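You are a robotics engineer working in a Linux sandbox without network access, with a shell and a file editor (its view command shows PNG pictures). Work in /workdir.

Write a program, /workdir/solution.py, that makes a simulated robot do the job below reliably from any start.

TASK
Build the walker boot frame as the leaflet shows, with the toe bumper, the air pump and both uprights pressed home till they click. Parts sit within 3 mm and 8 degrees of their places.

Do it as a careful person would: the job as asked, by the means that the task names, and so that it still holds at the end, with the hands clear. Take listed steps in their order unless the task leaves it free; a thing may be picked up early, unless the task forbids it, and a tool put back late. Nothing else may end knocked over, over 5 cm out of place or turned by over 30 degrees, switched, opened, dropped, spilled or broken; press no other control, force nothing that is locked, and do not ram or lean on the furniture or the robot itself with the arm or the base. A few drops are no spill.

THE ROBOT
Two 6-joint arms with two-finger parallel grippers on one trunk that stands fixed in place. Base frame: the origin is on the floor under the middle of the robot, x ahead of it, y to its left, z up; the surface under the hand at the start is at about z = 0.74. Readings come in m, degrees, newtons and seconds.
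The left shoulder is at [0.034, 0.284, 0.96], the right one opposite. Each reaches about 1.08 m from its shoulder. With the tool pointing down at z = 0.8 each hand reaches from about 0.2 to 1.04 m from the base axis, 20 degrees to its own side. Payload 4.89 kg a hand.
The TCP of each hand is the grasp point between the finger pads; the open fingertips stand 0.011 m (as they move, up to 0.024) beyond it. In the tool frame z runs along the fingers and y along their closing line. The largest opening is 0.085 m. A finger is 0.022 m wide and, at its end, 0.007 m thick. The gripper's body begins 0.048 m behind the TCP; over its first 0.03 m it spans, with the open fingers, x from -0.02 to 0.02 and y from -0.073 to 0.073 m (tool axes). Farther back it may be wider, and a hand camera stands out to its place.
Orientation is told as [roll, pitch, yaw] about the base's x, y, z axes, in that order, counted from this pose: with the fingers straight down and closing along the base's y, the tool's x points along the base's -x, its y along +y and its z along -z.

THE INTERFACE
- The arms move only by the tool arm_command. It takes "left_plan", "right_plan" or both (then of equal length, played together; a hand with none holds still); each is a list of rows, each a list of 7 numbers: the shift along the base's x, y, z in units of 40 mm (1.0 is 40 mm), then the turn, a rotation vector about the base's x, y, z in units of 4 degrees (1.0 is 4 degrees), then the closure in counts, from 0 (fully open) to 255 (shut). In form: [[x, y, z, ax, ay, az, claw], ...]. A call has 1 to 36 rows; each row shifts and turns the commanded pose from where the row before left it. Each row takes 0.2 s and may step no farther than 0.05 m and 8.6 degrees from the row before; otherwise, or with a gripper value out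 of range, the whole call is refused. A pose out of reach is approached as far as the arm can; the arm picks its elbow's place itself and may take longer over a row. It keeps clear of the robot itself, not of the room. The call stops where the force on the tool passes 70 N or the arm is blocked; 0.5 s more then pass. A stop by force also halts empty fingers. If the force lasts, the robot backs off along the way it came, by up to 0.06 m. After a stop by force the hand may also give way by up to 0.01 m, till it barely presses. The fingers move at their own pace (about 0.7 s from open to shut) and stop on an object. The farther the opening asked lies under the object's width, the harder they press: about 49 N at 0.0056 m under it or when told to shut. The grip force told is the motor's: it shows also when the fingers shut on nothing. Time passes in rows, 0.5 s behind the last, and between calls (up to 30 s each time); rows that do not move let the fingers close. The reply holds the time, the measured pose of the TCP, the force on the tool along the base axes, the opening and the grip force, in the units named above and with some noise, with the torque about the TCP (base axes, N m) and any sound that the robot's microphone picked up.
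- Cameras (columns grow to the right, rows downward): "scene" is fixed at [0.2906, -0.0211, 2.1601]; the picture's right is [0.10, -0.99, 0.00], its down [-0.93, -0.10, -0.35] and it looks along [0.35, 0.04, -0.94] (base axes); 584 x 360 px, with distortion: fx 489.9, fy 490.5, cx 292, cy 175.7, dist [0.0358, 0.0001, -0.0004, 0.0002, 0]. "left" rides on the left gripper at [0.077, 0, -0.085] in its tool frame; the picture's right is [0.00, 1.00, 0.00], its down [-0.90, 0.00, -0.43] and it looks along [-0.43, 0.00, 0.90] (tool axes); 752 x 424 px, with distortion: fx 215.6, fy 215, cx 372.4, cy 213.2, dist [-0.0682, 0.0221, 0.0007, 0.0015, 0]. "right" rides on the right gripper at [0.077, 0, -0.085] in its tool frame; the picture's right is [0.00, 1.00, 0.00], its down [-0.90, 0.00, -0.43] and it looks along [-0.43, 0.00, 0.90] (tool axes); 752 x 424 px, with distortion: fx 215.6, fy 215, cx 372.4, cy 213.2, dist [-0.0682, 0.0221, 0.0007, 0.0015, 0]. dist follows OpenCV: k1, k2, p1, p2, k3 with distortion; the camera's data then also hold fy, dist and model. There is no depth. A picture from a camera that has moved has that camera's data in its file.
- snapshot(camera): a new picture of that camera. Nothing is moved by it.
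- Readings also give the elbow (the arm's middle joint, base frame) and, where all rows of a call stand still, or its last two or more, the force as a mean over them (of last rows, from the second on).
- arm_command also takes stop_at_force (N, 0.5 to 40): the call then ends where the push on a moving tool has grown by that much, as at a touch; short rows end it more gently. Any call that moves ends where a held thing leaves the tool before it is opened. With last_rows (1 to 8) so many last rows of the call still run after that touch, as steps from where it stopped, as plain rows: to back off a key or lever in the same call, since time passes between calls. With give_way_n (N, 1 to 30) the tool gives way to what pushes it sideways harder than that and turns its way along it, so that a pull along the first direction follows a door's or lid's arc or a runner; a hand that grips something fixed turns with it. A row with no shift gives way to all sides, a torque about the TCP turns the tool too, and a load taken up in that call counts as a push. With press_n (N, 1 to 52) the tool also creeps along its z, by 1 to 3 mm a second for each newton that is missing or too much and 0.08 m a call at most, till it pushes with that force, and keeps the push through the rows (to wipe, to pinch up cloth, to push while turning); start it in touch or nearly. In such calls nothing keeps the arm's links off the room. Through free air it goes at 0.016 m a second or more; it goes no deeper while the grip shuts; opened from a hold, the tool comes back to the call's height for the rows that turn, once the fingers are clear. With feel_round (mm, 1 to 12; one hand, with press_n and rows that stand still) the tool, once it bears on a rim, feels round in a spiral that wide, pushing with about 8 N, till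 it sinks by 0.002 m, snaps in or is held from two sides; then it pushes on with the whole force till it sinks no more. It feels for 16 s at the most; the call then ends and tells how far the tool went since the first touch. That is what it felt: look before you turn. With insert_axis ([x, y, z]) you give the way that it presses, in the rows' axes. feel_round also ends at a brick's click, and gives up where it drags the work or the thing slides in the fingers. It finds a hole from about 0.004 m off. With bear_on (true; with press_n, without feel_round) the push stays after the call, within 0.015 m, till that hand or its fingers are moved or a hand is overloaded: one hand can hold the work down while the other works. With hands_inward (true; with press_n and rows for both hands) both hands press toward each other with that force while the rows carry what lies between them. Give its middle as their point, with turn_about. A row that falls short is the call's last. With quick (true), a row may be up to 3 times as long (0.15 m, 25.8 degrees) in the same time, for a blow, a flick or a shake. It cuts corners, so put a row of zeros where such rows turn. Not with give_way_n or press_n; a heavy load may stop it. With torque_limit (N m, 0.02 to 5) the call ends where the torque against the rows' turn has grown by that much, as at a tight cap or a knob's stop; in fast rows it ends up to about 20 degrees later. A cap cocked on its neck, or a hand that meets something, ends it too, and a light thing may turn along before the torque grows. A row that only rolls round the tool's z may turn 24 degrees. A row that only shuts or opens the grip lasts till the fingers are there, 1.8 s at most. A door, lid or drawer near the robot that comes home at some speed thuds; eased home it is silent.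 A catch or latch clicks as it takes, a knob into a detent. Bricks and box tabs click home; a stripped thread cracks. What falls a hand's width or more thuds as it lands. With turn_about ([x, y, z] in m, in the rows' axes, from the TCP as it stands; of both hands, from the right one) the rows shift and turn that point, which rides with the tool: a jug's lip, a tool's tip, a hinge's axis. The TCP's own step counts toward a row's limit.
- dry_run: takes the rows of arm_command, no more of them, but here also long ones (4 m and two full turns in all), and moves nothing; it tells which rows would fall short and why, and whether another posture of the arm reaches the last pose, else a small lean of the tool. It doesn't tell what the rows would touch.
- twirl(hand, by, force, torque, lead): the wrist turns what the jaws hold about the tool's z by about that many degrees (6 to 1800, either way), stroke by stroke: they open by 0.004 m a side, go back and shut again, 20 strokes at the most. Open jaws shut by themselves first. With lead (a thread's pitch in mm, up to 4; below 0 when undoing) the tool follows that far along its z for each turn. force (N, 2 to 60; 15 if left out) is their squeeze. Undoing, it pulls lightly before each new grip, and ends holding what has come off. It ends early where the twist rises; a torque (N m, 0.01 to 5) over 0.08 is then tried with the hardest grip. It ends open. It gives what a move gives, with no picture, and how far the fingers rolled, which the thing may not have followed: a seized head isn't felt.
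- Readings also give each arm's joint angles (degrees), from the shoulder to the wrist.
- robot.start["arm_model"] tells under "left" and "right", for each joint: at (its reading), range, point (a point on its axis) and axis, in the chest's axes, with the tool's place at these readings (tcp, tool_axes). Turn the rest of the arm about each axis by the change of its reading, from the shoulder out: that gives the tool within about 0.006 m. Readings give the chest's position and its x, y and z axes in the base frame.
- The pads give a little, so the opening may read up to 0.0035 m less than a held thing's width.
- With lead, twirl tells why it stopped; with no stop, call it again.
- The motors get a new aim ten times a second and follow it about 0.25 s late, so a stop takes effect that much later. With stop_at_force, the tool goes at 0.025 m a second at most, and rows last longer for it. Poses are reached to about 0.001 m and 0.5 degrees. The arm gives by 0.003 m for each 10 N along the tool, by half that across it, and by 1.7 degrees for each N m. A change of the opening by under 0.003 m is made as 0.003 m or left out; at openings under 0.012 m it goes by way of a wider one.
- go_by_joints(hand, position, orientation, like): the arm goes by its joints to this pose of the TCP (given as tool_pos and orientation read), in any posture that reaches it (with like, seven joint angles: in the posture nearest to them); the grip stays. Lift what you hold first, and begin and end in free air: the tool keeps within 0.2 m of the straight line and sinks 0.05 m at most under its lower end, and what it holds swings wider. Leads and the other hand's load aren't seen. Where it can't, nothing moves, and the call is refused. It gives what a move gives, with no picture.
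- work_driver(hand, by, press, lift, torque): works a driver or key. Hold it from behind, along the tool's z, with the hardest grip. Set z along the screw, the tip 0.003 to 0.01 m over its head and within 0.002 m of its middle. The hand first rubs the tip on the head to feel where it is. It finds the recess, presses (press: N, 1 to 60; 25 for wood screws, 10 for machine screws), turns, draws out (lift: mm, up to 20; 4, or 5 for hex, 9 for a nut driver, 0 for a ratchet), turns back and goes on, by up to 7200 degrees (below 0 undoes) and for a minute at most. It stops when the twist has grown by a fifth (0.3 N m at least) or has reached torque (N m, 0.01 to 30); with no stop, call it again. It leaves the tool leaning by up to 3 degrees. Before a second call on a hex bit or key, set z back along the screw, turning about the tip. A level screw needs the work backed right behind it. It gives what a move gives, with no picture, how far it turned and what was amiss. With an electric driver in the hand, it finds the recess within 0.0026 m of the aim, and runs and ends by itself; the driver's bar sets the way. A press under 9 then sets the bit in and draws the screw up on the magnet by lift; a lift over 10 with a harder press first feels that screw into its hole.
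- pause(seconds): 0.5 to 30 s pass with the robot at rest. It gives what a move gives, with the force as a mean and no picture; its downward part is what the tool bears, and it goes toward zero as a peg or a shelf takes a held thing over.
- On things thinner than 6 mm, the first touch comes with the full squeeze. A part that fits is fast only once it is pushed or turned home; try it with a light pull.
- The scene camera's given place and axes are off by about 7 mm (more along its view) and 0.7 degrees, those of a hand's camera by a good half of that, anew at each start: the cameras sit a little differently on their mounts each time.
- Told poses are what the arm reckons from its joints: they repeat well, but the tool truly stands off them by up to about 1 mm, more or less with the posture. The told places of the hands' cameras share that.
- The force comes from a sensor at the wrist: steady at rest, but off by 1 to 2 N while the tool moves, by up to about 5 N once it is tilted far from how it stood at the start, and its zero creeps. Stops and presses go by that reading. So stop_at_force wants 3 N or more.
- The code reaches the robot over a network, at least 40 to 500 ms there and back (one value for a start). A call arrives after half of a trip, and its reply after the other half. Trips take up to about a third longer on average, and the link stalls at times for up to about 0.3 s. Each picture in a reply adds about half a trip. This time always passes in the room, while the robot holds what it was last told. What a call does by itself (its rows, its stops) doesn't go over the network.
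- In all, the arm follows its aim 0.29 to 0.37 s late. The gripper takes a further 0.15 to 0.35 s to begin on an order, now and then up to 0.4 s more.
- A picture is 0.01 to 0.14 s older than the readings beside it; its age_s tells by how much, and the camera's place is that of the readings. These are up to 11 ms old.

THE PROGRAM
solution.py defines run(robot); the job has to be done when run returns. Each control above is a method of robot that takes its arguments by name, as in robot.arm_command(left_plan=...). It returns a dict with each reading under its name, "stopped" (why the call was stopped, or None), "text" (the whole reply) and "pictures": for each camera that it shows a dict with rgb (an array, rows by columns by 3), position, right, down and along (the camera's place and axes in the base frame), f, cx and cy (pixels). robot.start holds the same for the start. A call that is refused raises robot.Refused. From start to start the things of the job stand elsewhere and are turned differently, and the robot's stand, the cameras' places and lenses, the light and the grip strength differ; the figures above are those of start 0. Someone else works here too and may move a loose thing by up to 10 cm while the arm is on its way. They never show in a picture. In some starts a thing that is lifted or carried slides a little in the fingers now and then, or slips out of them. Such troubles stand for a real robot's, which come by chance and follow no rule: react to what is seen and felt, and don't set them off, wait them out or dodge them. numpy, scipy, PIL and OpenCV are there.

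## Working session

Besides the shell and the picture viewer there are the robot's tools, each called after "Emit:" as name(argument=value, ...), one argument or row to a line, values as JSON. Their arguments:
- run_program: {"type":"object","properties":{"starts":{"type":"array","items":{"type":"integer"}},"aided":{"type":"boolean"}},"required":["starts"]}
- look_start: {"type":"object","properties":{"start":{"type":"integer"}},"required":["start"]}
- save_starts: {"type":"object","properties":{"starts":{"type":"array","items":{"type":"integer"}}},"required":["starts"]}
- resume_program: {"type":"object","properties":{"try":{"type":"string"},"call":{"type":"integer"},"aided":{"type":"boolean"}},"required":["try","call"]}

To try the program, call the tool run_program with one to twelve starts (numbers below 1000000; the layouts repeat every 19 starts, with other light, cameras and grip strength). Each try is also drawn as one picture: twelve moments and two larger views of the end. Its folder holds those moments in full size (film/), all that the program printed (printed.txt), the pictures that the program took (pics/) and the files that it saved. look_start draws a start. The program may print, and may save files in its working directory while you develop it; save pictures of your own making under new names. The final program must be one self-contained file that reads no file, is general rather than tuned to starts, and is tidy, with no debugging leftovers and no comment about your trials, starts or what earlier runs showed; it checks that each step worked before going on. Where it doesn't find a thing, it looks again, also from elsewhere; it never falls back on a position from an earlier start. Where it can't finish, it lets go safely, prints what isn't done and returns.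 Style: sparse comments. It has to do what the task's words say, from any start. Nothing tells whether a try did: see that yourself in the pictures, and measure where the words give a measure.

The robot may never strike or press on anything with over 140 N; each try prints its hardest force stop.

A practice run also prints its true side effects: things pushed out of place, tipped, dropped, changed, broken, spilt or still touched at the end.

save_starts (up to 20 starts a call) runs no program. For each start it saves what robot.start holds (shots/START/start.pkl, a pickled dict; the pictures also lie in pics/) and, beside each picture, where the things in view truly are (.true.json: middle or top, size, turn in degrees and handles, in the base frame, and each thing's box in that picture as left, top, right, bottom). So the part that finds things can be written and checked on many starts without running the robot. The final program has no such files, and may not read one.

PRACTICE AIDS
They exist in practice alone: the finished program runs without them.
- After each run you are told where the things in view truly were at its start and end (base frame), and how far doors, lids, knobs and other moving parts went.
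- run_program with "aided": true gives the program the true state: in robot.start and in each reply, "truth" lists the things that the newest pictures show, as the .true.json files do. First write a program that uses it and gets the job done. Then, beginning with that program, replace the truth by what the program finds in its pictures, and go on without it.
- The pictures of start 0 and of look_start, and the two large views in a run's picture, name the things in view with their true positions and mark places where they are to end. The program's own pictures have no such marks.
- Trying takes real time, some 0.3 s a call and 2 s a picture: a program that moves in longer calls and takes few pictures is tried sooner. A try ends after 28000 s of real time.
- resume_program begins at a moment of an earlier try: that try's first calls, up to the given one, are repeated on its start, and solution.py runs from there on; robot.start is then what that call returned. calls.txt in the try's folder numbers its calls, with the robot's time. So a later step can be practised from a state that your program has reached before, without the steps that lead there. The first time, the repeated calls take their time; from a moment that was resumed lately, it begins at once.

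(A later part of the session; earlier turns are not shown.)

View /workdir/v/s1.png

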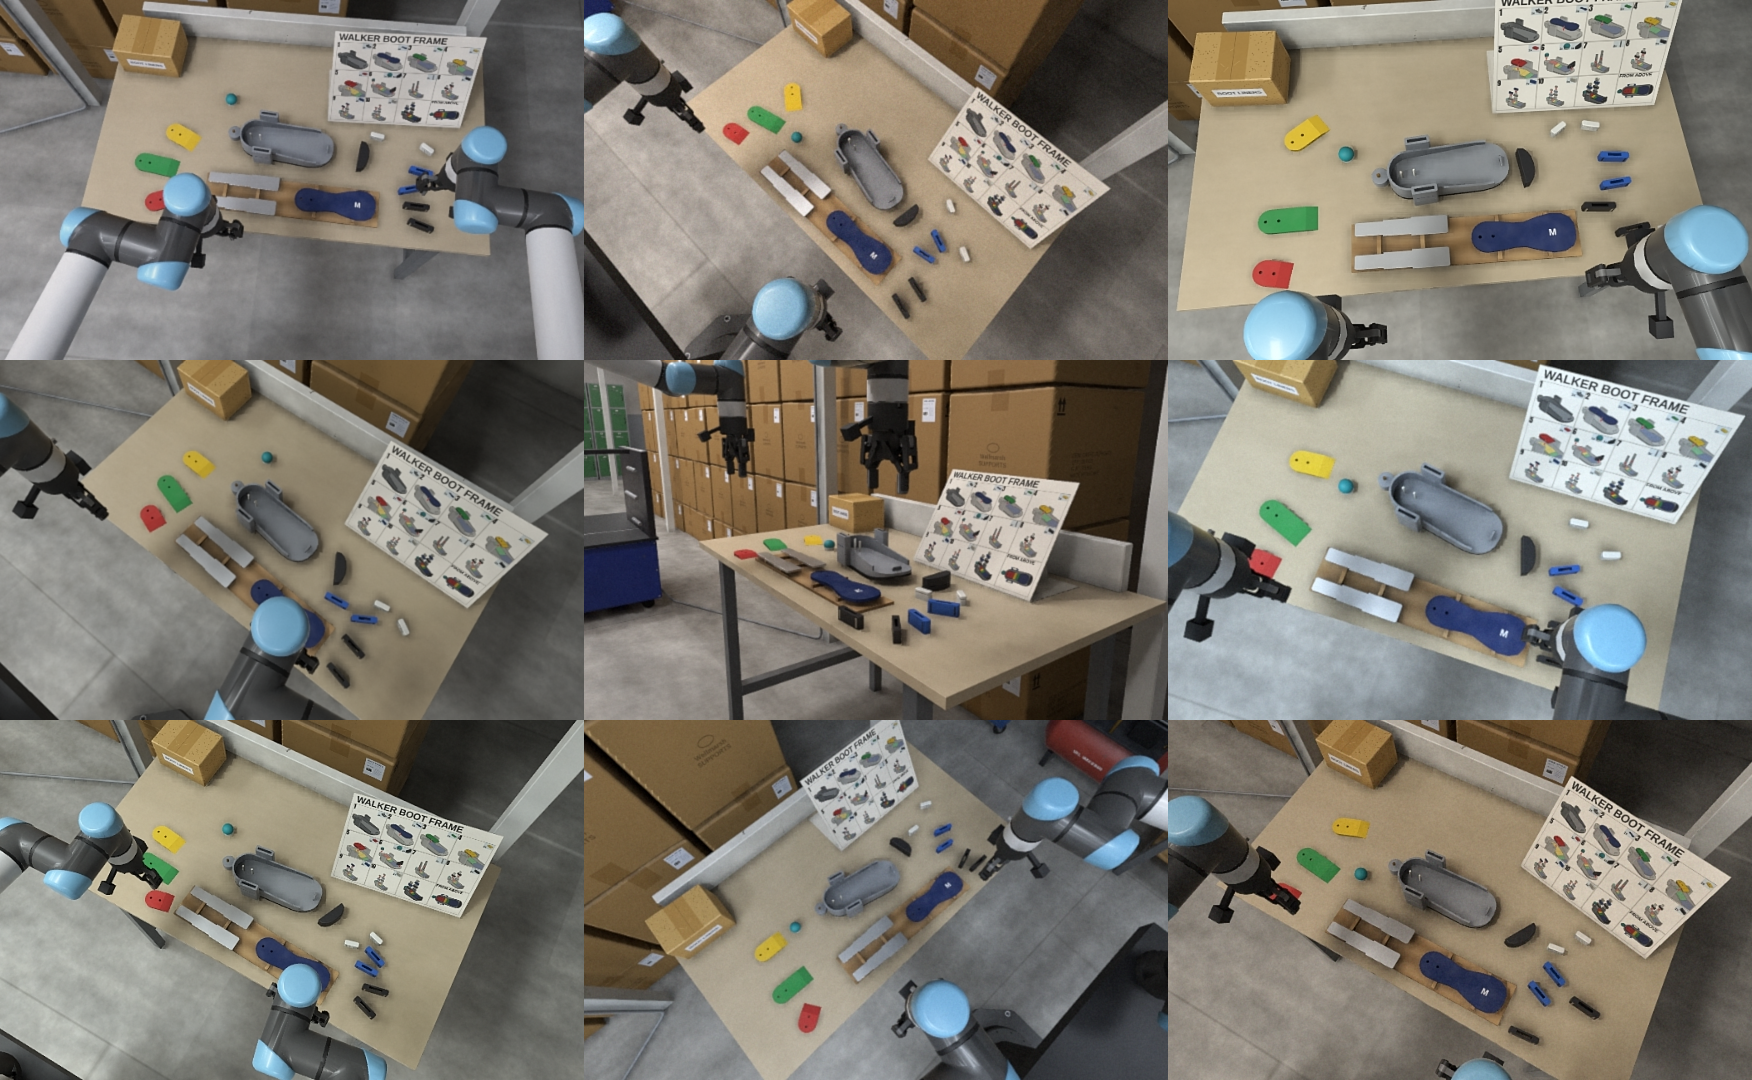

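View /workdir/v/s2.png

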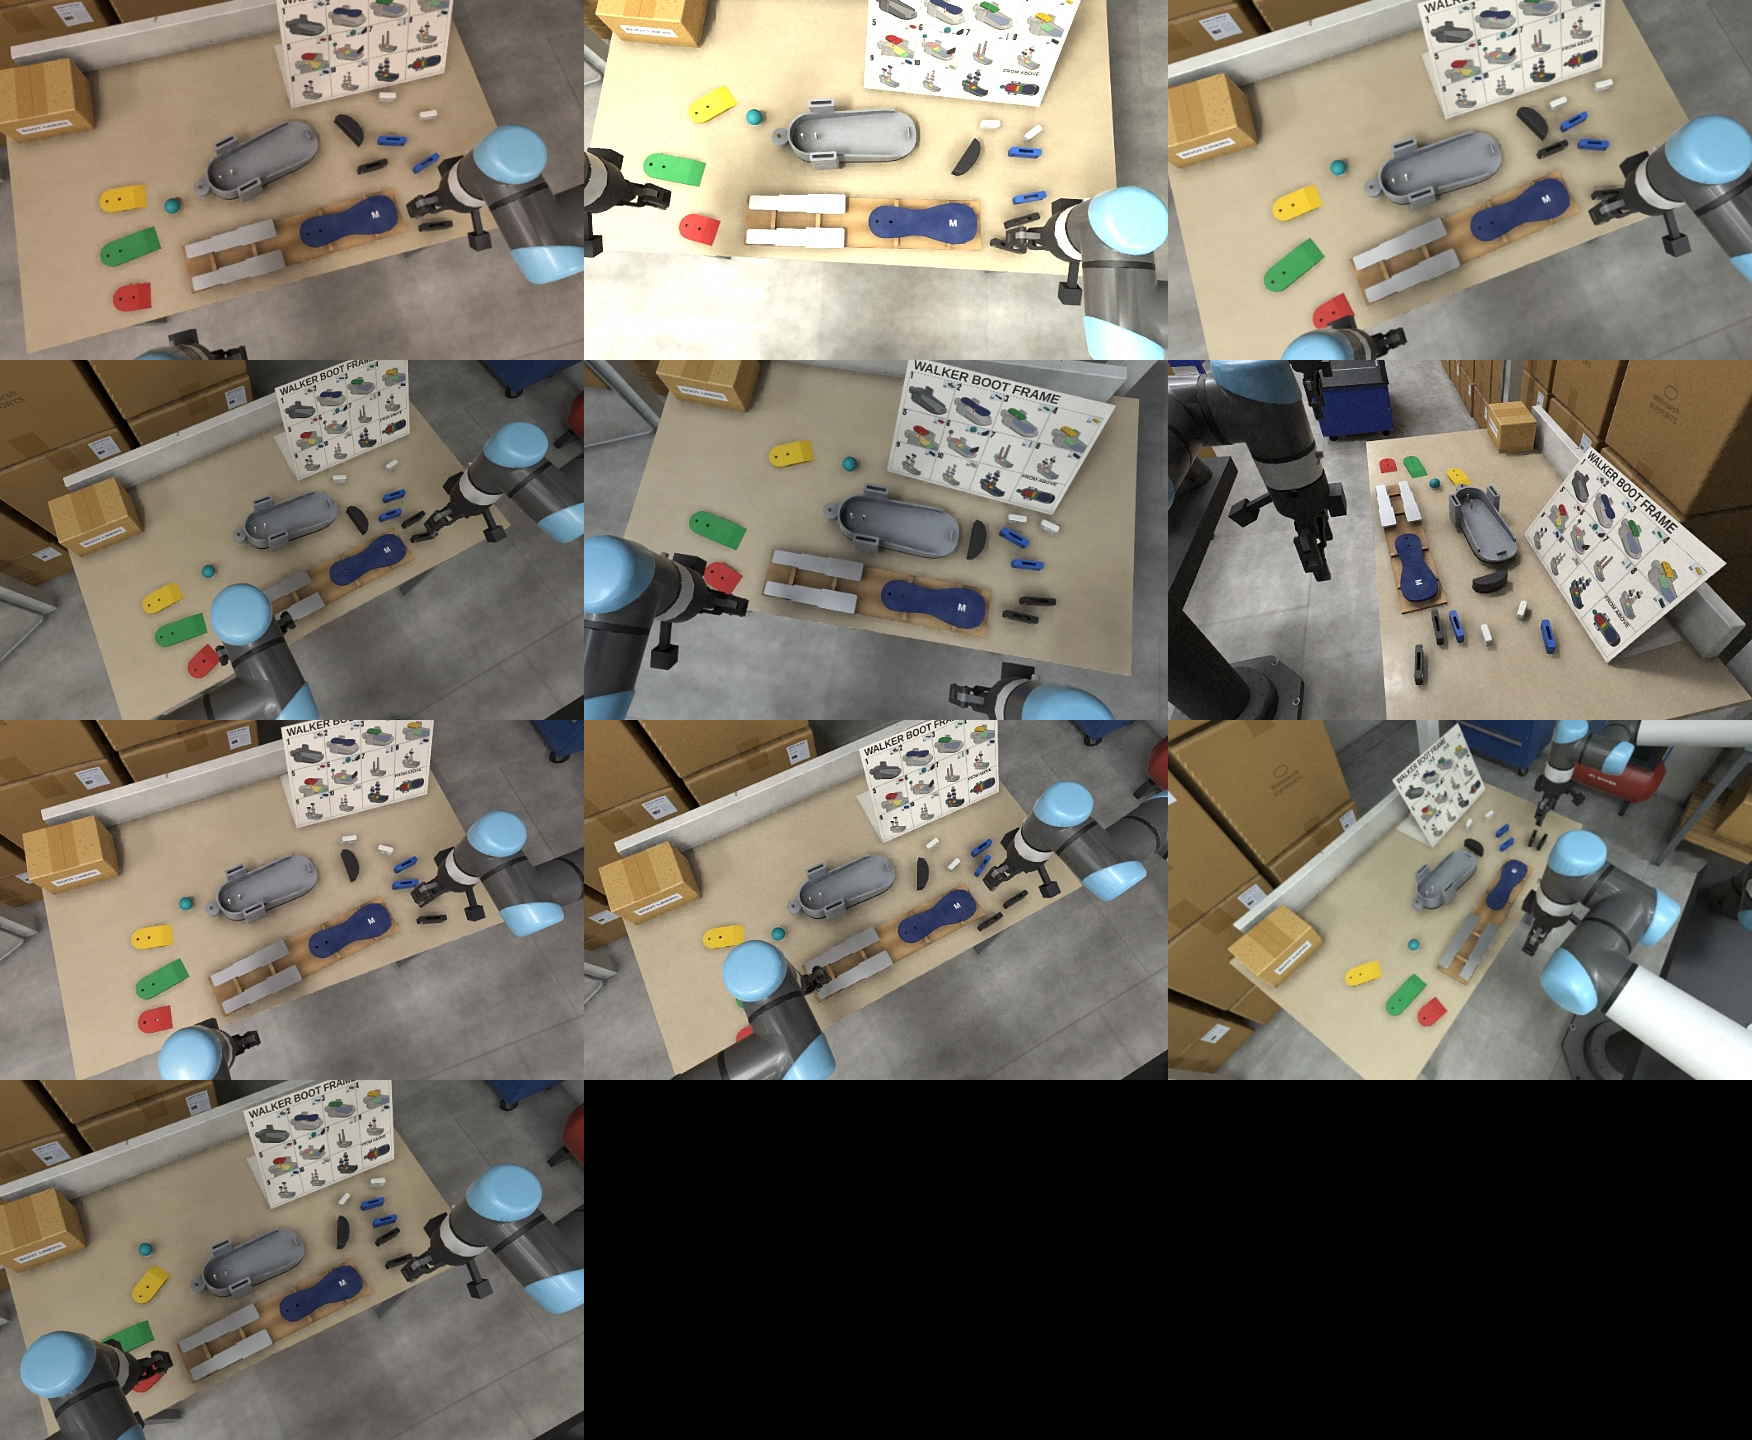

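```bash
cd /workdir; cat > tab.py <<'E'
import json,pickle,collections
D=collections.defaultdict(list)
for s in range(19):
    seen={}
    for c in ('scene','left','right'):
        for t in json.load(open(f'shots/{s}/pics/000_{c}.true.json'))['things']:
            seen[(t['name'],tuple(t['centre']))]=t
    for t in seen.values(): D[t['name']].append((s,t['centre'],t['yaw'],t['tilt'],t['size'],t['foot_top_z']))
for n,l in D.items():
    print(n)
    for r in l: print('  ',*r)
for s in range(19):
    d=pickle.load(open(f'shots/{s}/start.pkl','rb'))
    print(s,d['left_tool_pos'],d['left_orientation'],d['right_tool_pos'],d['right_orientation'],d['chest position'],d['pictures']['left']['f'],d['pictures']['right']['f'],d['pictures']['left']['rgb'].shape,d['pictures']['scene']['position'],d['pictures']['scene']['f'])
E
python3 tab.py | cut -c1-170
```

```text
boot shell
   0 [0.902, 0.089, 0.787] -94.0 0 [0.327, 0.141, 0.095] [0.74, 0.835]
   1 [0.904, 0.036, 0.787] -102.0 0 [0.327, 0.141, 0.095] [0.74, 0.835]
   2 [0.888, 0.07, 0.787] -85.0 0 [0.327, 0.141, 0.095] [0.74, 0.835]
   3 [0.914, 0.088, 0.787] -96.0 0 [0.327, 0.141, 0.095] [0.74, 0.835]
   4 [0.915, 0.062, 0.787] -97.0 0 [0.327, 0.141, 0.095] [0.74, 0.835]
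   5 [0.939, 0.053, 0.787] -100.0 0 [0.327, 0.141, 0.095] [0.74, 0.835]
   6 [0.912, 0.071, 0.787] -83.0 0 [0.327, 0.141, 0.095] [0.74, 0.835]
   7 [0.912, 0.067, 0.787] -102.0 0 [0.327, 0.141, 0.095] [0.74, 0.835]
   8 [0.903, 0.081, 0.787] -88.0 0 [0.327, 0.141, 0.095] [0.74, 0.835]
   9 [0.916, 0.076, 0.787] -76.0 0 [0.327, 0.141, 0.095] [0.74, 0.835]
   10 [0.901, 0.079, 0.787] -84.0 0 [0.327, 0.141, 0.095] [0.74, 0.835]
   11 [0.895, 0.081, 0.787] -91.0 0 [0.327, 0.141, 0.095] [0.74, 0.835]
   12 [0.937, 0.058, 0.787] -95.0 0 [0.327, 0.141, 0.095] [0.74, 0.835]
   13 [0.871, 0.034, 0.787] -92.0 0 [0.327, 0.141, 0.095] [0.74, 0.835]
   14 [0.932, 0.047, 0.787] -82.0 0 [0.327, 0.141, 0.095] [0.74, 0.835]
   15 [0.927, 0.085, 0.787] -84.0 0 [0.327, 0.141, 0.095] [0.74, 0.835]
   16 [0.938, 0.084, 0.787] -92.0 0 [0.327, 0.141, 0.095] [0.74, 0.835]
   17 [0.925, 0.034, 0.787] -94.0 0 [0.327, 0.141, 0.095] [0.74, 0.835]
   18 [0.863, 0.067, 0.787] -89.0 0 [0.327, 0.141, 0.095] [0.74, 0.835]
foam insole
   0 [0.726, -0.091, 0.762] -91.0 0 [0.242, 0.092, 0.008] [0.758, 0.766]
   1 [0.712, -0.115, 0.762] -89.0 0 [0.242, 0.092, 0.008] [0.758, 0.766]
   2 [0.719, -0.108, 0.762] -91.0 0 [0.242, 0.092, 0.008] [0.758, 0.766]
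   3 [0.719, -0.113, 0.762] -93.0 0 [0.242, 0.092, 0.008] [0.758, 0.766]
   4 [0.739, -0.07, 0.762] -90.0 0 [0.242, 0.092, 0.008] [0.758, 0.766]
   5 [0.706, -0.113, 0.762] -92.0 0 [0.242, 0.092, 0.008] [0.758, 0.766]
   6 [0.712, -0.11, 0.762] -93.0 0 [0.242, 0.092, 0.008] [0.758, 0.766]
   7 [0.711, -0.114, 0.762] -93.0 0 [0.242, 0.092, 0.008] [0.758, 0.766]
   8 [0.712, -0.09, 0.762] -89.0 0 [0.242, 0.092, 0.008] [0.758, 0.766]
   9 [0.717, -0.102, 0.762] -89.0 0 [0.242, 0.092, 0.008] [0.758, 0.766]
   10 [0.714, -0.106, 0.762] -88.0 0 [0.242, 0.092, 0.008] [0.758, 0.766]
   11 [0.736, -0.07, 0.762] -87.0 0 [0.242, 0.092, 0.008] [0.758, 0.766]
   12 [0.719, -0.097, 0.762] -90.0 0 [0.242, 0.092, 0.008] [0.758, 0.766]
   13 [0.706, -0.09, 0.762] -91.0 0 [0.242, 0.092, 0.008] [0.758, 0.766]
   14 [0.72, -0.071, 0.762] -86.0 0 [0.242, 0.092, 0.008] [0.758, 0.766]
   15 [0.735, -0.102, 0.762] -84.0 0 [0.242, 0.092, 0.008] [0.758, 0.766]
   16 [0.736, -0.114, 0.762] -91.0 0 [0.242, 0.092, 0.008] [0.758, 0.766]
   17 [0.729, -0.084, 0.762] -86.0 0 [0.242, 0.092, 0.008] [0.758, 0.766]
   18 [0.705, -0.075, 0.762] -89.0 0 [0.242, 0.092, 0.008] [0.758, 0.766]
green heel wedge
   0 [0.802, 0.469, 0.744] -98.0 0 [0.137, 0.058, 0.009] [0.74, 0.749]
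   1 [0.793, 0.421, 0.744] -76.0 0 [0.137, 0.058, 0.009] [0.74, 0.749]
   2 [0.804, 0.437, 0.744] -89.0 0 [0.137, 0.058, 0.009] [0.74, 0.749]
   3 [0.807, 0.406, 0.744] -105.0 0 [0.137, 0.058, 0.009] [0.74, 0.749]
   4 [0.806, 0.461, 0.744] -101.0 0 [0.137, 0.058, 0.009] [0.74, 0.749]
   5 [0.803, 0.413, 0.744] -111.0 0 [0.137, 0.058, 0.009] [0.74, 0.749]
   6 [0.786, 0.425, 0.744] -94.0 0 [0.137, 0.058, 0.009] [0.74, 0.749]
   7 [0.819, 0.444, 0.744] -92.0 0 [0.137, 0.058, 0.009] [0.74, 0.749]
   8 [0.812, 0.454, 0.744] -97.0 0 [0.137, 0.058, 0.009] [0.74, 0.749]
   9 [0.794, 0.416, 0.744] -83.0 0 [0.137, 0.058, 0.009] [0.74, 0.749]
   10 [0.81, 0.47, 0.744] -98.0 0 [0.137, 0.058, 0.009] [0.74, 0.749]
   11 [0.805, 0.454, 0.744] -70.0 0 [0.137, 0.058, 0.009] [0.74, 0.749]
   12 [0.788, 0.461, 0.744] -98.0 0 [0.137, 0.058, 0.009] [0.74, 0.749]
   13 [0.799, 0.454, 0.744] -104.0 0 [0.137, 0.058, 0.009] [0.74, 0.749]
   14 [0.787, 0.434, 0.744] -80.0 0 [0.137, 0.058, 0.009] [0.74, 0.749]
   15 [0.787, 0.417, 0.744] -80.0 0 [0.137, 0.058, 0.009] [0.74, 0.749]
   16 [0.8, 0.406, 0.744] -73.0 0 [0.137, 0.058, 0.009] [0.74, 0.749]
   17 [0.784, 0.439, 0.744] -96.0 0 [0.137, 0.058, 0.009] [0.74, 0.749]
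   18 [0.82, 0.439, 0.744] -90.0 0 [0.137, 0.058, 0.009] [0.74, 0.749]
yellow heel wedge
   0 [0.906, 0.406, 0.744] -115.0 0 [0.11, 0.058, 0.009] [0.74, 0.749]
   1 [0.92, 0.418, 0.744] -128.0 0 [0.11, 0.058, 0.009] [0.74, 0.749]
   2 [1.026, 0.404, 0.744] -54.0 0 [0.11, 0.058, 0.009] [0.74, 0.749]
   3 [0.935, 0.415, 0.744] -93.0 0 [0.11, 0.058, 0.009] [0.74, 0.749]
   4 [0.94, 0.441, 0.744] -114.0 0 [0.11, 0.058, 0.009] [0.74, 0.749]
   5 [0.966, 0.407, 0.744] -86.0 0 [0.11, 0.058, 0.009] [0.74, 0.749]
   6 [0.889, 0.452, 0.744] -98.0 0 [0.11, 0.058, 0.009] [0.74, 0.749]
   7 [0.97, 0.42, 0.744] -92.0 0 [0.11, 0.058, 0.009] [0.74, 0.749]
   8 [0.963, 0.438, 0.744] -70.0 0 [0.11, 0.058, 0.009] [0.74, 0.749]
   9 [0.916, 0.412, 0.744] -94.0 0 [0.11, 0.058, 0.009] [0.74, 0.749]
   10 [0.969, 0.404, 0.744] -54.0 0 [0.11, 0.058, 0.009] [0.74, 0.749]
   11 [0.942, 0.407, 0.744] -86.0 0 [0.11, 0.058, 0.009] [0.74, 0.749]
   12 [0.896, 0.475, 0.744] -87.0 0 [0.11, 0.058, 0.009] [0.74, 0.749]
   13 [1.021, 0.315, 0.744] -66.0 0 [0.11, 0.058, 0.009] [0.74, 0.749]
   14 [0.928, 0.328, 0.744] -78.0 0 [0.11, 0.058, 0.009] [0.74, 0.749]
   15 [0.909, 0.411, 0.744] -101.0 0 [0.11, 0.058, 0.009] [0.74, 0.749]
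   16 [0.975, 0.44, 0.744] -110.0 0 [0.11, 0.058, 0.009] [0.74, 0.749]
   17 [0.937, 0.461, 0.744] -125.0 0 [0.11, 0.058, 0.009] [0.74, 0.749]
   18 [0.936, 0.333, 0.744] -58.0 0 [0.11, 0.058, 0.009] [0.74, 0.749]
red heel wedge
   0 [0.688, 0.439, 0.744] -67.0 0 [0.084, 0.058, 0.009] [0.74, 0.749]
   1 [0.687, 0.454, 0.744] -79.0 0 [0.084, 0.058, 0.009] [0.74, 0.749]
   2 [0.681, 0.468, 0.744] -101.0 0 [0.084, 0.058, 0.009] [0.74, 0.749]
   3 [0.705, 0.398, 0.744] -109.0 0 [0.084, 0.058, 0.009] [0.74, 0.749]
   4 [0.68, 0.4, 0.744] -90.0 0 [0.084, 0.058, 0.009] [0.74, 0.749]
   5 [0.689, 0.422, 0.744] -95.0 0 [0.084, 0.058, 0.009] [0.74, 0.749]
   6 [0.695, 0.355, 0.744] -77.0 0 [0.084, 0.058, 0.009] [0.74, 0.749]
   7 [0.704, 0.465, 0.744] -56.0 0 [0.084, 0.058, 0.009] [0.74, 0.749]
   8 [0.687, 0.477, 0.744] -88.0 0 [0.084, 0.058, 0.009] [0.74, 0.749]
   9 [0.679, 0.428, 0.744] -97.0 0 [0.084, 0.058, 0.009] [0.74, 0.749]
   10 [0.677, 0.395, 0.744] -102.0 0 [0.084, 0.058, 0.009] [0.74, 0.749]
   11 [0.675, 0.401, 0.744] -80.0 0 [0.084, 0.058, 0.009] [0.74, 0.749]
   12 [0.682, 0.438, 0.744] -71.0 0 [0.084, 0.058, 0.009] [0.74, 0.749]
   13 [0.686, 0.412, 0.744] -112.0 0 [0.084, 0.058, 0.009] [0.74, 0.749]
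   14 [0.692, 0.463, 0.744] -87.0 0 [0.084, 0.058, 0.009] [0.74, 0.749]
   15 [0.694, 0.456, 0.744] -98.0 0 [0.084, 0.058, 0.009] [0.74, 0.749]
   16 [0.691, 0.468, 0.744] -93.0 0 [0.084, 0.058, 0.009] [0.74, 0.749]
   17 [0.688, 0.436, 0.744] -104.0 0 [0.084, 0.058, 0.009] [0.74, 0.749]
   18 [0.711, 0.42, 0.744] -70.0 0 [0.084, 0.058, 0.009] [0.74, 0.749]
wide strap guide
   0 [0.683, -0.346, 0.754] -108.0 0 [0.075, 0.016, 0.028] [0.74, 0.768]
   0 [0.74, -0.333, 0.754] -92.0 0 [0.075, 0.016, 0.028] [0.74, 0.768]
   1 [0.665, -0.336, 0.754] -104.0 0 [0.075, 0.016, 0.028] [0.74, 0.768]
   1 [0.732, -0.34, 0.754] -104.0 0 [0.075, 0.016, 0.028] [0.74, 0.768]
   2 [0.712, -0.363, 0.754] -82.0 0 [0.075, 0.016, 0.028] [0.74, 0.768]
   2 [0.773, -0.295, 0.754] -95.0 0 [0.075, 0.016, 0.028] [0.74, 0.768]
   3 [0.67, -0.322, 0.754] -103.0 0 [0.075, 0.016, 0.028] [0.74, 0.768]
   3 [0.754, -0.313, 0.754] -102.0 0 [0.075, 0.016, 0.028] [0.74, 0.768]
   4 [0.694, -0.335, 0.754] -126.0 0 [0.075, 0.016, 0.028] [0.74, 0.768]
   4 [0.654, -0.235, 0.754] -88.0 0 [0.075, 0.016, 0.028] [0.74, 0.768]
   5 [0.677, -0.304, 0.754] -88.0 0 [0.075, 0.016, 0.028] [0.74, 0.768]
   5 [0.758, -0.31, 0.754] -89.0 0 [0.075, 0.016, 0.028] [0.74, 0.768]
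   6 [0.703, -0.353, 0.754] -109.0 0 [0.075, 0.016, 0.028] [0.74, 0.768]
   6 [0.763, -0.358, 0.754] -78.0 0 [0.075, 0.016, 0.028] [0.74, 0.768]
   7 [0.692, -0.328, 0.754] -90.0 0 [0.075, 0.016, 0.028] [0.74, 0.768]
   7 [0.739, -0.307, 0.754] -70.0 0 [0.075, 0.016, 0.028] [0.74, 0.768]
   8 [0.8, -0.393, 0.754] -97.0 0 [0.075, 0.016, 0.028] [0.74, 0.768]
   8 [0.667, -0.287, 0.754] -85.0 0 [0.075, 0.016, 0.028] [0.74, 0.768]
   9 [0.658, -0.303, 0.754] -98.0 0 [0.075, 0.016, 0.028] [0.74, 0.768]
   9 [0.839, -0.202, 0.754] -88.0 0 [0.075, 0.016, 0.028] [0.74, 0.768]
   10 [0.673, -0.297, 0.754] -103.0 0 [0.075, 0.016, 0.028] [0.74, 0.768]
   10 [0.732, -0.328, 0.754] -71.0 0 [0.075, 0.016, 0.028] [0.74, 0.768]
   11 [0.7, -0.28, 0.754] -105.0 0 [0.075, 0.016, 0.028] [0.74, 0.768]
   11 [0.847, -0.203, 0.754] -88.0 0 [0.075, 0.016, 0.028] [0.74, 0.768]
   12 [0.706, -0.288, 0.754] -105.0 0 [0.075, 0.016, 0.028] [0.74, 0.768]
   12 [0.767, -0.292, 0.754] -86.0 0 [0.075, 0.016, 0.028] [0.74, 0.768]
   13 [0.706, -0.293, 0.754] -94.0 0 [0.075, 0.016, 0.028] [0.74, 0.768]
   13 [0.749, -0.329, 0.754] -85.0 0 [0.075, 0.016, 0.028] [0.74, 0.768]
   14 [0.695, -0.348, 0.754] -99.0 0 [0.075, 0.016, 0.028] [0.74, 0.768]
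   14 [0.748, -0.268, 0.754] -90.0 0 [0.075, 0.016, 0.028] [0.74, 0.768]
   15 [0.691, -0.329, 0.754] -106.0 0 [0.075, 0.016, 0.028] [0.74, 0.768]
   15 [0.748, -0.356, 0.754] -78.0 0 [0.075, 0.016, 0.028] [0.74, 0.768]
   16 [0.675, -0.343, 0.754] -86.0 0 [0.075, 0.016, 0.028] [0.74, 0.768]
   16 [0.654, -0.241, 0.754] -87.0 0 [0.075, 0.016, 0.028] [0.74, 0.768]
   17 [0.715, -0.351, 0.754] -86.0 0 [0.075, 0.016, 0.028] [0.74, 0.768]
   17 [0.756, -0.347, 0.754] -79.0 0 [0.075, 0.016, 0.028] [0.74, 0.768]
   18 [0.695, -0.318, 0.754] -96.0 0 [0.075, 0.016, 0.028] [0.74, 0.768]
   18 [0.773, -0.327, 0.754] -85.0 0 [0.075, 0.016, 0.028] [0.74, 0.768]
narrow strap guide
   0 [0.793, -0.314, 0.754] -74.0 0 [0.069, 0.016, 0.028] [0.74, 0.768]
   0 [0.852, -0.345, 0.754] -102.0 0 [0.069, 0.016, 0.028] [0.74, 0.768]
   1 [0.82, -0.289, 0.754] -81.0 0 [0.069, 0.016, 0.028] [0.74, 0.768]
   1 [0.882, -0.293, 0.754] -113.0 0 [0.069, 0.016, 0.028] [0.74, 0.768]
   2 [0.828, -0.346, 0.754] -85.0 0 [0.069, 0.016, 0.028] [0.74, 0.768]
   2 [0.898, -0.355, 0.754] -96.0 0 [0.069, 0.016, 0.028] [0.74, 0.768]
   3 [0.83, -0.207, 0.754] -83.0 0 [0.069, 0.016, 0.028] [0.74, 0.768]
   3 [0.833, -0.298, 0.754] -59.0 0 [0.069, 0.016, 0.028] [0.74, 0.768]
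   4 [0.756, -0.332, 0.754] -101.0 0 [0.069, 0.016, 0.028] [0.74, 0.768]
   4 [0.846, -0.309, 0.754] -60.0 0 [0.069, 0.016, 0.028] [0.74, 0.768]
   5 [0.831, -0.298, 0.754] -101.0 0 [0.069, 0.016, 0.028] [0.74, 0.768]
   5 [0.889, -0.275, 0.754] -66.0 0 [0.069, 0.016, 0.028] [0.74, 0.768]
   6 [0.807, -0.309, 0.754] -91.0 0 [0.069, 0.016, 0.028] [0.74, 0.768]
   6 [0.851, -0.315, 0.754] -111.0 0 [0.069, 0.016, 0.028] [0.74, 0.768]
   7 [0.824, -0.291, 0.754] -99.0 0 [0.069, 0.016, 0.028] [0.74, 0.768]
   7 [0.876, -0.337, 0.754] -107.0 0 [0.069, 0.016, 0.028] [0.74, 0.768]
   8 [0.777, -0.279, 0.754] -114.0 0 [0.069, 0.016, 0.028] [0.74, 0.768]
   8 [0.842, -0.293, 0.754] -115.0 0 [0.069, 0.016, 0.028] [0.74, 0.768]
   9 [0.814, -0.333, 0.754] -72.0 0 [0.069, 0.016, 0.028] [0.74, 0.768]
   9 [0.892, -0.27, 0.754] -107.0 0 [0.069, 0.016, 0.028] [0.74, 0.768]
   10 [0.785, -0.346, 0.754] -77.0 0 [0.069, 0.016, 0.028] [0.74, 0.768]
   10 [0.891, -0.337, 0.754] -92.0 0 [0.069, 0.016, 0.028] [0.74, 0.768]
   11 [0.823, -0.299, 0.754] -115.0 0 [0.069, 0.016, 0.028] [0.74, 0.768]
   11 [0.894, -0.281, 0.754] -82.0 0 [0.069, 0.016, 0.028] [0.74, 0.768]
   12 [0.813, -0.238, 0.754] -97.0 0 [0.069, 0.016, 0.028] [0.74, 0.768]
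   12 [0.863, -0.285, 0.754] -98.0 0 [0.069, 0.016, 0.028] [0.74, 0.768]
   13 [0.831, -0.299, 0.754] -88.0 0 [0.069, 0.016, 0.028] [0.74, 0.768]
   13 [0.891, -0.262, 0.754] -112.0 0 [0.069, 0.016, 0.028] [0.74, 0.768]
   14 [0.791, -0.275, 0.754] -85.0 0 [0.069, 0.016, 0.028] [0.74, 0.768]
   14 [0.983, -0.345, 0.754] -100.0 0 [0.069, 0.016, 0.028] [0.74, 0.768]
   15 [0.809, -0.305, 0.754] -103.0 0 [0.069, 0.016, 0.028] [0.74, 0.768]
   15 [0.864, -0.331, 0.754] -82.0 0 [0.069, 0.016, 0.028] [0.74, 0.768]
   16 [0.81, -0.32, 0.754] -64.0 0 [0.069, 0.016, 0.028] [0.74, 0.768]
   16 [0.861, -0.35, 0.754] -83.0 0 [0.069, 0.016, 0.028] [0.74, 0.768]
   17 [0.827, -0.258, 0.754] -104.0 0 [0.069, 0.016, 0.028] [0.74, 0.768]
   17 [0.88, -0.315, 0.754] -102.0 0 [0.069, 0.016, 0.028] [0.74, 0.768]
   18 [0.82, -0.346, 0.754] -100.0 0 [0.069, 0.016, 0.028] [0.74, 0.768]
   18 [0.885, -0.342, 0.754] -100.0 0 [0.069, 0.016, 0.028] [0.74, 0.768]
upright tip
   0 [0.961, -0.21, 0.752] -101.0 0 [0.044, 0.016, 0.024] [0.74, 0.764]
   0 [0.932, -0.364, 0.752] -125.0 0 [0.044, 0.016, 0.024] [0.74, 0.764]
   1 [0.993, -0.251, 0.752] -121.0 0 [0.044, 0.016, 0.024] [0.74, 0.764]
   1 [0.907, -0.376, 0.752] -119.0 0 [0.044, 0.016, 0.024] [0.74, 0.764]
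   2 [0.985, -0.232, 0.752] -55.0 0 [0.044, 0.016, 0.024] [0.74, 0.764]
   2 [0.988, -0.314, 0.752] -103.0 0 [0.044, 0.016, 0.024] [0.74, 0.764]
   3 [0.894, -0.317, 0.752] -81.0 0 [0.044, 0.016, 0.024] [0.74, 0.764]
   3 [0.88, -0.394, 0.752] -122.0 0 [0.044, 0.016, 0.024] [0.74, 0.764]
   4 [0.872, -0.214, 0.752] -82.0 0 [0.044, 0.016, 0.024] [0.74, 0.764]
   4 [0.927, -0.283, 0.752] -124.0 0 [0.044, 0.016, 0.024] [0.74, 0.764]
   5 [1.013, -0.281, 0.752] -84.0 0 [0.044, 0.016, 0.024] [0.74, 0.764]
   5 [0.958, -0.372, 0.752] -74.0 0 [0.044, 0.016, 0.024] [0.74, 0.764]
   6 [0.854, -0.238, 0.752] -76.0 0 [0.044, 0.016, 0.024] [0.74, 0.764]
   6 [0.905, -0.295, 0.752] -107.0 0 [0.044, 0.016, 0.024] [0.74, 0.764]
   7 [0.954, -0.256, 0.752] -93.0 0 [0.044, 0.016, 0.024] [0.74, 0.764]
   7 [1.0, -0.371, 0.752] -117.0 0 [0.044, 0.016, 0.024] [0.74, 0.764]
   8 [0.907, -0.27, 0.752] -83.0 0 [0.044, 0.016, 0.024] [0.74, 0.764]
   8 [0.969, -0.322, 0.752] -99.0 0 [0.044, 0.016, 0.024] [0.74, 0.764]
   9 [1.013, -0.297, 0.752] -106.0 0 [0.044, 0.016, 0.024] [0.74, 0.764]
   9 [0.937, -0.382, 0.752] -96.0 0 [0.044, 0.016, 0.024] [0.74, 0.764]
   10 [0.956, -0.258, 0.752] -87.0 0 [0.044, 0.016, 0.024] [0.74, 0.764]
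   10 [0.94, -0.357, 0.752] -50.0 0 [0.044, 0.016, 0.024] [0.74, 0.764]
   11 [0.954, -0.266, 0.752] -88.0 0 [0.044, 0.016, 0.024] [0.74, 0.764]
   11 [0.958, -0.39, 0.752] -96.0 0 [0.044, 0.016, 0.024] [0.74, 0.764]
   12 [0.998, -0.167, 0.752] -115.0 0 [0.044, 0.016, 0.024] [0.74, 0.764]
   12 [0.962, -0.34, 0.752] -83.0 0 [0.044, 0.016, 0.024] [0.74, 0.764]
   13 [0.94, -0.265, 0.752] -90.0 0 [0.044, 0.016, 0.024] [0.74, 0.764]
   13 [0.934, -0.343, 0.752] -108.0 0 [0.044, 0.016, 0.024] [0.74, 0.764]
   14 [0.851, -0.311, 0.752] -89.0 0 [0.044, 0.016, 0.024] [0.74, 0.764]
   14 [0.952, -0.266, 0.752] -125.0 0 [0.044, 0.016, 0.024] [0.74, 0.764]
   15 [0.996, -0.21, 0.752] -103.0 0 [0.044, 0.016, 0.024] [0.74, 0.764]
   15 [0.929, -0.297, 0.752] -127.0 0 [0.044, 0.016, 0.024] [0.74, 0.764]
   16 [0.944, -0.226, 0.752] -79.0 0 [0.044, 0.016, 0.024] [0.74, 0.764]
   16 [0.854, -0.247, 0.752] -73.0 0 [0.044, 0.016, 0.024] [0.74, 0.764]
   17 [1.017, -0.269, 0.752] -75.0 0 [0.044, 0.016, 0.024] [0.74, 0.764]
   17 [0.974, -0.363, 0.752] -101.0 0 [0.044, 0.016, 0.024] [0.74, 0.764]
   18 [0.933, -0.273, 0.752] -65.0 0 [0.044, 0.016, 0.024] [0.74, 0.764]
   18 [0.943, -0.394, 0.752] -109.0 0 [0.044, 0.016, 0.024] [0.74, 0.764]
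toe bumper
   0 [0.884, -0.169, 0.758] -96.0 0 [0.032, 0.094, 0.036] [0.74, 0.776]
   1 [0.872, -0.177, 0.758] -99.0 0 [0.032, 0.094, 0.036] [0.74, 0.776]
   2 [0.887, -0.138, 0.758] -84.0 0 [0.032, 0.094, 0.036] [0.74, 0.776]
   3 [0.913, -0.164, 0.758] -60.0 0 [0.032, 0.094, 0.036] [0.74, 0.776]
   4 [0.956, -0.179, 0.758] -84.0 0 [0.032, 0.094, 0.036] [0.74, 0.776]
   5 [0.897, -0.185, 0.758] -75.0 0 [0.032, 0.094, 0.036] [0.74, 0.776]
   6 [0.903, -0.15, 0.758] -114.0 0 [0.032, 0.094, 0.036] [0.74, 0.776]
   7 [0.934, -0.176, 0.758] -80.0 0 [0.032, 0.094, 0.036] [0.74, 0.776]
   8 [0.892, -0.178, 0.758] -121.0 0 [0.032, 0.094, 0.036] [0.74, 0.776]
   9 [0.95, -0.18, 0.758] -63.0 0 [0.032, 0.094, 0.036] [0.74, 0.776]
   10 [0.867, -0.208, 0.758] -121.0 0 [0.032, 0.094, 0.036] [0.74, 0.776]
   11 [0.928, -0.192, 0.758] -69.0 0 [0.032, 0.094, 0.036] [0.74, 0.776]
   12 [0.845, -0.147, 0.758] -87.0 0 [0.032, 0.094, 0.036] [0.74, 0.776]
   13 [0.869, -0.177, 0.758] -94.0 0 [0.032, 0.094, 0.036] [0.74, 0.776]
   14 [0.904, -0.174, 0.758] -82.0 0 [0.032, 0.094, 0.036] [0.74, 0.776]
   15 [0.917, -0.184, 0.758] -93.0 0 [0.032, 0.094, 0.036] [0.74, 0.776]
   16 [0.87, -0.149, 0.758] -121.0 0 [0.032, 0.094, 0.036] [0.74, 0.776]
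   17 [0.925, -0.177, 0.758] -98.0 0 [0.032, 0.094, 0.036] [0.74, 0.776]
   18 [0.839, -0.219, 0.758] -120.0 0 [0.032, 0.094, 0.036] [0.74, 0.776]
air pump
   0 [1.047, 0.268, 0.757] -98.0 0 [0.038, 0.038, 0.034] [0.74, 0.773]
   1 [0.819, 0.281, 0.757] -112.0 0 [0.038, 0.038, 0.034] [0.74, 0.773]
   2 [0.958, 0.3, 0.757] -100.0 0 [0.038, 0.038, 0.034] [0.74, 0.773]
   3 [1.084, 0.242, 0.757] -104.0 0 [0.038, 0.038, 0.034] [0.74, 0.773]
   4 [0.926, 0.305, 0.757] -77.0 0 [0.038, 0.038, 0.034] [0.74, 0.773]
   5 [0.932, 0.296, 0.757] -64.0 0 [0.038, 0.038, 0.034] [0.74, 0.773]
   6 [1.009, 0.292, 0.757] -108.0 0 [0.038, 0.038, 0.034] [0.74, 0.773]
   7 [0.963, 0.313, 0.757] -63.0 0 [0.038, 0.038, 0.034] [0.74, 0.773]
   8 [0.843, 0.314, 0.757] -96.0 0 [0.038, 0.038, 0.034] [0.74, 0.773]
   9 [0.865, 0.298, 0.757] -64.0 0 [0.038, 0.038, 0.034] [0.74, 0.773]
   10 [0.942, 0.296, 0.757] -87.0 0 [0.038, 0.038, 0.034] [0.74, 0.773]
   11 [0.988, 0.288, 0.757] -80.0 0 [0.038, 0.038, 0.034] [0.74, 0.773]
   12 [0.905, 0.326, 0.757] -96.0 0 [0.038, 0.038, 0.034] [0.74, 0.773]
   13 [1.015, 0.161, 0.757] -93.0 0 [0.038, 0.038, 0.034] [0.74, 0.773]
   14 [0.839, 0.29, 0.757] -103.0 0 [0.038, 0.038, 0.034] [0.74, 0.773]
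   15 [0.966, 0.297, 0.757] -86.0 0 [0.038, 0.038, 0.034] [0.74, 0.773]
   16 [0.906, 0.301, 0.757] -71.0 0 [0.038, 0.038, 0.034] [0.74, 0.773]
   17 [0.862, 0.296, 0.757] -78.0 0 [0.038, 0.038, 0.034] [0.74, 0.773]
   18 [1.036, 0.307, 0.757] -60.0 0 [0.038, 0.038, 0.034] [0.74, 0.773]
boot upright
   0 [0.695, 0.19, 0.761] -1.0 90 [0.044, 0.006, 0.215] [0.758, 0.764]
   0 [0.771, 0.188, 0.761] -1.0 90 [0.044, 0.006, 0.215] [0.758, 0.764]
   1 [0.67, 0.164, 0.761] 1.0 90 [0.044, 0.006, 0.215] [0.758, 0.764]
   1 [0.746, 0.166, 0.761] 1.0 90 [0.044, 0.006, 0.215] [0.758, 0.764]
   2 [0.685, 0.173, 0.761] -1.0 90 [0.044, 0.006, 0.215] [0.758, 0.764]
   2 [0.761, 0.172, 0.761] -1.0 90 [0.044, 0.006, 0.215] [0.758, 0.764]
   3 [0.698, 0.169, 0.761] -3.0 90 [0.044, 0.006, 0.215] [0.758, 0.764]
   3 [0.774, 0.164, 0.761] -3.0 90 [0.044, 0.006, 0.215] [0.758, 0.764]
   4 [0.7, 0.211, 0.761] 0.0 90 [0.044, 0.006, 0.215] [0.758, 0.764]
   4 [0.776, 0.211, 0.761] 0.0 90 [0.044, 0.006, 0.215] [0.758, 0.764]
   5 [0.677, 0.169, 0.761] -2.0 90 [0.044, 0.006, 0.215] [0.758, 0.764]
   5 [0.753, 0.166, 0.761] -2.0 90 [0.044, 0.006, 0.215] [0.758, 0.764]
   6 [0.69, 0.172, 0.761] -3.0 90 [0.044, 0.006, 0.215] [0.758, 0.764]
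   6 [0.766, 0.167, 0.761] -3.0 90 [0.044, 0.006, 0.215] [0.758, 0.764]
   7 [0.688, 0.168, 0.761] -3.0 90 [0.044, 0.006, 0.215] [0.758, 0.764]
   7 [0.764, 0.164, 0.761] -3.0 90 [0.044, 0.006, 0.215] [0.758, 0.764]
   8 [0.671, 0.19, 0.761] 1.0 90 [0.044, 0.006, 0.215] [0.758, 0.764]
   8 [0.747, 0.191, 0.761] 1.0 90 [0.044, 0.006, 0.215] [0.758, 0.764]
   9 [0.672, 0.177, 0.761] 1.0 90 [0.044, 0.006, 0.215] [0.758, 0.764]
   9 [0.748, 0.179, 0.761] 1.0 90 [0.044, 0.006, 0.215] [0.758, 0.764]
   10 [0.667, 0.173, 0.761] 2.0 90 [0.044, 0.006, 0.215] [0.758, 0.764]
   10 [0.743, 0.175, 0.761] 2.0 90 [0.044, 0.006, 0.215] [0.758, 0.764]
   11 [0.685, 0.209, 0.761] 3.0 90 [0.044, 0.006, 0.215] [0.758, 0.764]
   11 [0.761, 0.212, 0.761] 3.0 90 [0.044, 0.006, 0.215] [0.758, 0.764]
   12 [0.683, 0.184, 0.761] 0.0 90 [0.044, 0.006, 0.215] [0.758, 0.764]
   12 [0.759, 0.184, 0.761] 0.0 90 [0.044, 0.006, 0.215] [0.758, 0.764]
   13 [0.674, 0.191, 0.761] -1.0 90 [0.044, 0.006, 0.215] [0.758, 0.764]
   13 [0.75, 0.19, 0.761] -1.0 90 [0.044, 0.006, 0.215] [0.758, 0.764]
   14 [0.664, 0.206, 0.761] 4.0 90 [0.044, 0.006, 0.215] [0.758, 0.764]
   14 [0.74, 0.211, 0.761] 4.0 90 [0.044, 0.006, 0.215] [0.758, 0.764]
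   15 [0.669, 0.173, 0.761] 6.0 90 [0.044, 0.006, 0.215] [0.758, 0.764]
   15 [0.744, 0.181, 0.761] 6.0 90 [0.044, 0.006, 0.215] [0.758, 0.764]
   16 [0.702, 0.167, 0.761] -1.0 90 [0.044, 0.006, 0.215] [0.758, 0.764]
   16 [0.778, 0.166, 0.761] -1.0 90 [0.044, 0.006, 0.215] [0.758, 0.764]
   17 [0.671, 0.193, 0.761] 4.0 90 [0.044, 0.006, 0.215] [0.758, 0.764]
   17 [0.747, 0.198, 0.761] 4.0 90 [0.044, 0.006, 0.215] [0.758, 0.764]
   18 [0.662, 0.205, 0.761] 1.0 90 [0.044, 0.006, 0.215] [0.758, 0.764]
   18 [0.738, 0.206, 0.761] 1.0 90 [0.044, 0.006, 0.215] [0.758, 0.764]
boot parts board
   0 [0.73, 0.042, 0.749] -91.0 0 [0.53, 0.112, 0.018] [0.74, 0.758]
   1 [0.71, 0.018, 0.749] -89.0 0 [0.53, 0.112, 0.018] [0.74, 0.758]
   2 [0.721, 0.025, 0.749] -91.0 0 [0.53, 0.112, 0.018] [0.74, 0.758]
   3 [0.727, 0.019, 0.749] -93.0 0 [0.53, 0.112, 0.018] [0.74, 0.758]
   4 [0.739, 0.063, 0.749] -90.0 0 [0.53, 0.112, 0.018] [0.74, 0.758]
   5 [0.71, 0.02, 0.749] -92.0 0 [0.53, 0.112, 0.018] [0.74, 0.758]
   6 [0.72, 0.022, 0.749] -93.0 0 [0.53, 0.112, 0.018] [0.74, 0.758]
   7 [0.718, 0.019, 0.749] -93.0 0 [0.53, 0.112, 0.018] [0.74, 0.758]
   8 [0.71, 0.043, 0.749] -89.0 0 [0.53, 0.112, 0.018] [0.74, 0.758]
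   9 [0.714, 0.031, 0.749] -89.0 0 [0.53, 0.112, 0.018] [0.74, 0.758]
   10 [0.71, 0.027, 0.749] -88.0 0 [0.53, 0.112, 0.018] [0.74, 0.758]
   11 [0.73, 0.063, 0.749] -87.0 0 [0.53, 0.112, 0.018] [0.74, 0.758]
   12 [0.72, 0.036, 0.749] -90.0 0 [0.53, 0.112, 0.018] [0.74, 0.758]
   13 [0.709, 0.043, 0.749] -91.0 0 [0.53, 0.112, 0.018] [0.74, 0.758]
   14 [0.711, 0.061, 0.749] -86.0 0 [0.53, 0.112, 0.018] [0.74, 0.758]
   15 [0.721, 0.03, 0.749] -84.0 0 [0.53, 0.112, 0.018] [0.74, 0.758]
   16 [0.738, 0.019, 0.749] -91.0 0 [0.53, 0.112, 0.018] [0.74, 0.758]
   17 [0.72, 0.048, 0.749] -86.0 0 [0.53, 0.112, 0.018] [0.74, 0.758]
   18 [0.702, 0.058, 0.749] -89.0 0 [0.53, 0.112, 0.018] [0.74, 0.758]
0 [0.526, 0.1946, 1.087] [0.0, 0.0, 0.0] [0.6932, -0.3352, 1.0297] [0.0, 0.1, 0.0] [0.0, -0.0001, 0.96] 215.6 215.6 (424, 752, 3) [ 0.2906 -0.0211  2.1601] 489.9
1 [0.6118, 0.3544, 1.0667] [-0.1, 0.0, 0.1] [0.5238, -0.1985, 1.0635] [0.0, 0.0, 0.0] [-0.0, -0.0, 0.9599] 215.6 215.6 (424, 752, 3) [ 0.6051 -0.2897  1.8646] 360.0
2 [0.5039, 0.2455, 1.0547] [0.0, 0.0, 0.0] [0.5592, -0.2139, 1.0551] [0.0, 0.0, 0.0] [0.0002, -0.0001, 0.9601] 215.6 215.6 (424, 752, 3) [0.4459 0.0765 1.8594] 489.9
3 [0.6037, 0.3256, 1.0877] [0.0, 0.0, 0.0] [0.6236, -0.1873, 1.0351] [0.0, 0.0, 0.0] [-0.0001, 0.0, 0.9601] 215.6 215.6 (424, 752, 3) [ 0.5755 -0.2429  1.82  ] 382.3
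4 [0.6406, 0.3238, 1.0057] [0.0, 0.0, 0.0] [0.7022, -0.2931, 1.0279] [0.0, 0.1, 0.0] [0.0001, 0.0002, 0.9599] 215.6 215.6 (424, 752, 3) [ 0.1396 -1.0204  1.1414] 489.9
5 [0.6196, 0.2438, 1.1049] [0.0, 0.0, 0.0] [0.6814, -0.2635, 1.0347] [0.0, 0.0, 0.0] [-0.0001, -0.0002, 0.96] 215.6 215.6 (424, 752, 3) [ 0.5838 -0.1115  1.879 ] 479.4
6 [0.6648, 0.3031, 1.0409] [-0.1, 0.0, -0.1] [0.5657, -0.2016, 1.0447] [-0.1, 0.1, 0.0] [0.0, -0.0, 0.9601] 215.6 215.6 (424, 752, 3) [ 0.4022 -0.2583  2.179 ] 489.9
7 [0.5166, 0.2173, 1.0858] [0.0, 0.0, 0.0] [0.6207, -0.1784, 1.0758] [0.0, 0.0, 0.0] [-0.0, -0.0001, 0.96] 215.6 215.6 (424, 752, 3) [0.5747 0.2866 1.8503] 323.2
8 [0.6226, 0.2901, 1.0582] [0.0, -0.1, 0.1] [0.5103, -0.2328, 1.0365] [0.0, 0.0, 0.0] [-0.0001, -0.0001, 0.96] 215.6 215.6 (424, 752, 3) [ 0.5114 -0.2114  1.8348] 416.1
9 [0.5062, 0.2411, 1.084] [-0.1, -0.1, 0.0] [0.6566, -0.2221, 1.0494] [0.0, 0.0, 0.0] [-0.0003, -0.0002, 0.9598] 215.6 215.6 (424, 752, 3) [0.5416 0.0947 1.8827] 479.9
10 [0.6791, 0.3868, 1.0617] [0.0, 0.1, -0.1] [0.6517, -0.2852, 1.0248] [0.0, 0.0, 0.0] [0.0, -0.0001, 0.9602] 215.6 215.6 (424, 752, 3) [ 0.5489 -0.0101  1.8586] 489.9
11 [0.5706, 0.3054, 1.0168] [0.0, -0.1, 0.0] [0.627, -0.1717, 1.0828] [0.0, -0.1, -0.1] [0.0002, 0.0001, 0.9599] 215.6 215.6 (424, 752, 3) [0.5521 0.1432 1.8675] 489.9
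12 [0.607, 0.2779, 1.0734] [0.0, 0.0, -0.1] [0.6501, -0.2039, 1.0544] [0.0, -0.1, 0.1] [0.0, -0.0001, 0.9599] 215.6 215.6 (424, 752, 3) [0.483  0.2662 1.8384] 391.6
13 [0.6035, 0.292, 1.1018] [0.0, 0.0, 0.0] [0.5353, -0.167, 1.0976] [0.1, 0.0, -0.1] [0.0001, 0.0001, 0.96] 215.6 215.6 (424, 752, 3) [0.5691 0.0116 1.8377] 459.7
14 [0.5406, 0.2826, 1.0495] [0.0, 0.0, 0.0] [0.5735, -0.2836, 1.0475] [0.0, 0.0, 0.0] [-0.0, -0.0001, 0.96] 215.6 215.6 (424, 752, 3) [ 0.7038 -0.734   1.4679] 363.8
15 [0.5525, 0.2706, 1.0239] [-0.1, 0.1, 0.2] [0.7044, -0.2667, 1.0005] [0.0, 0.0, 0.0] [0.0001, 0.0, 0.9599] 215.6 215.6 (424, 752, 3) [0.5291 0.1424 1.871 ] 418.9
16 [0.6635, 0.2987, 1.0707] [0.0, -0.1, 0.0] [0.6824, -0.2216, 1.0366] [0.0, -0.1, 0.0] [0.0001, -0.0, 0.96] 215.6 215.6 (424, 752, 3) [0.5123 0.2206 1.8611] 409.0
17 [0.5172, 0.216, 1.0917] [0.0, 0.0, 0.0] [0.7013, -0.2325, 1.0016] [0.0, 0.0, 0.0] [0.0001, -0.0, 0.9598] 215.6 215.6 (424, 752, 3) [0.4924 0.5745 1.7426] 326.5
18 [0.6462, 0.357, 1.0497] [-0.1, 0.0, 0.0] [0.589, -0.2224, 1.1016] [-0.1, 0.0, -0.1] [0.0001, -0.0001, 0.96] 215.6 215.6 (424, 752, 3) [0.4805 0.1378 1.8236] 412.4
```

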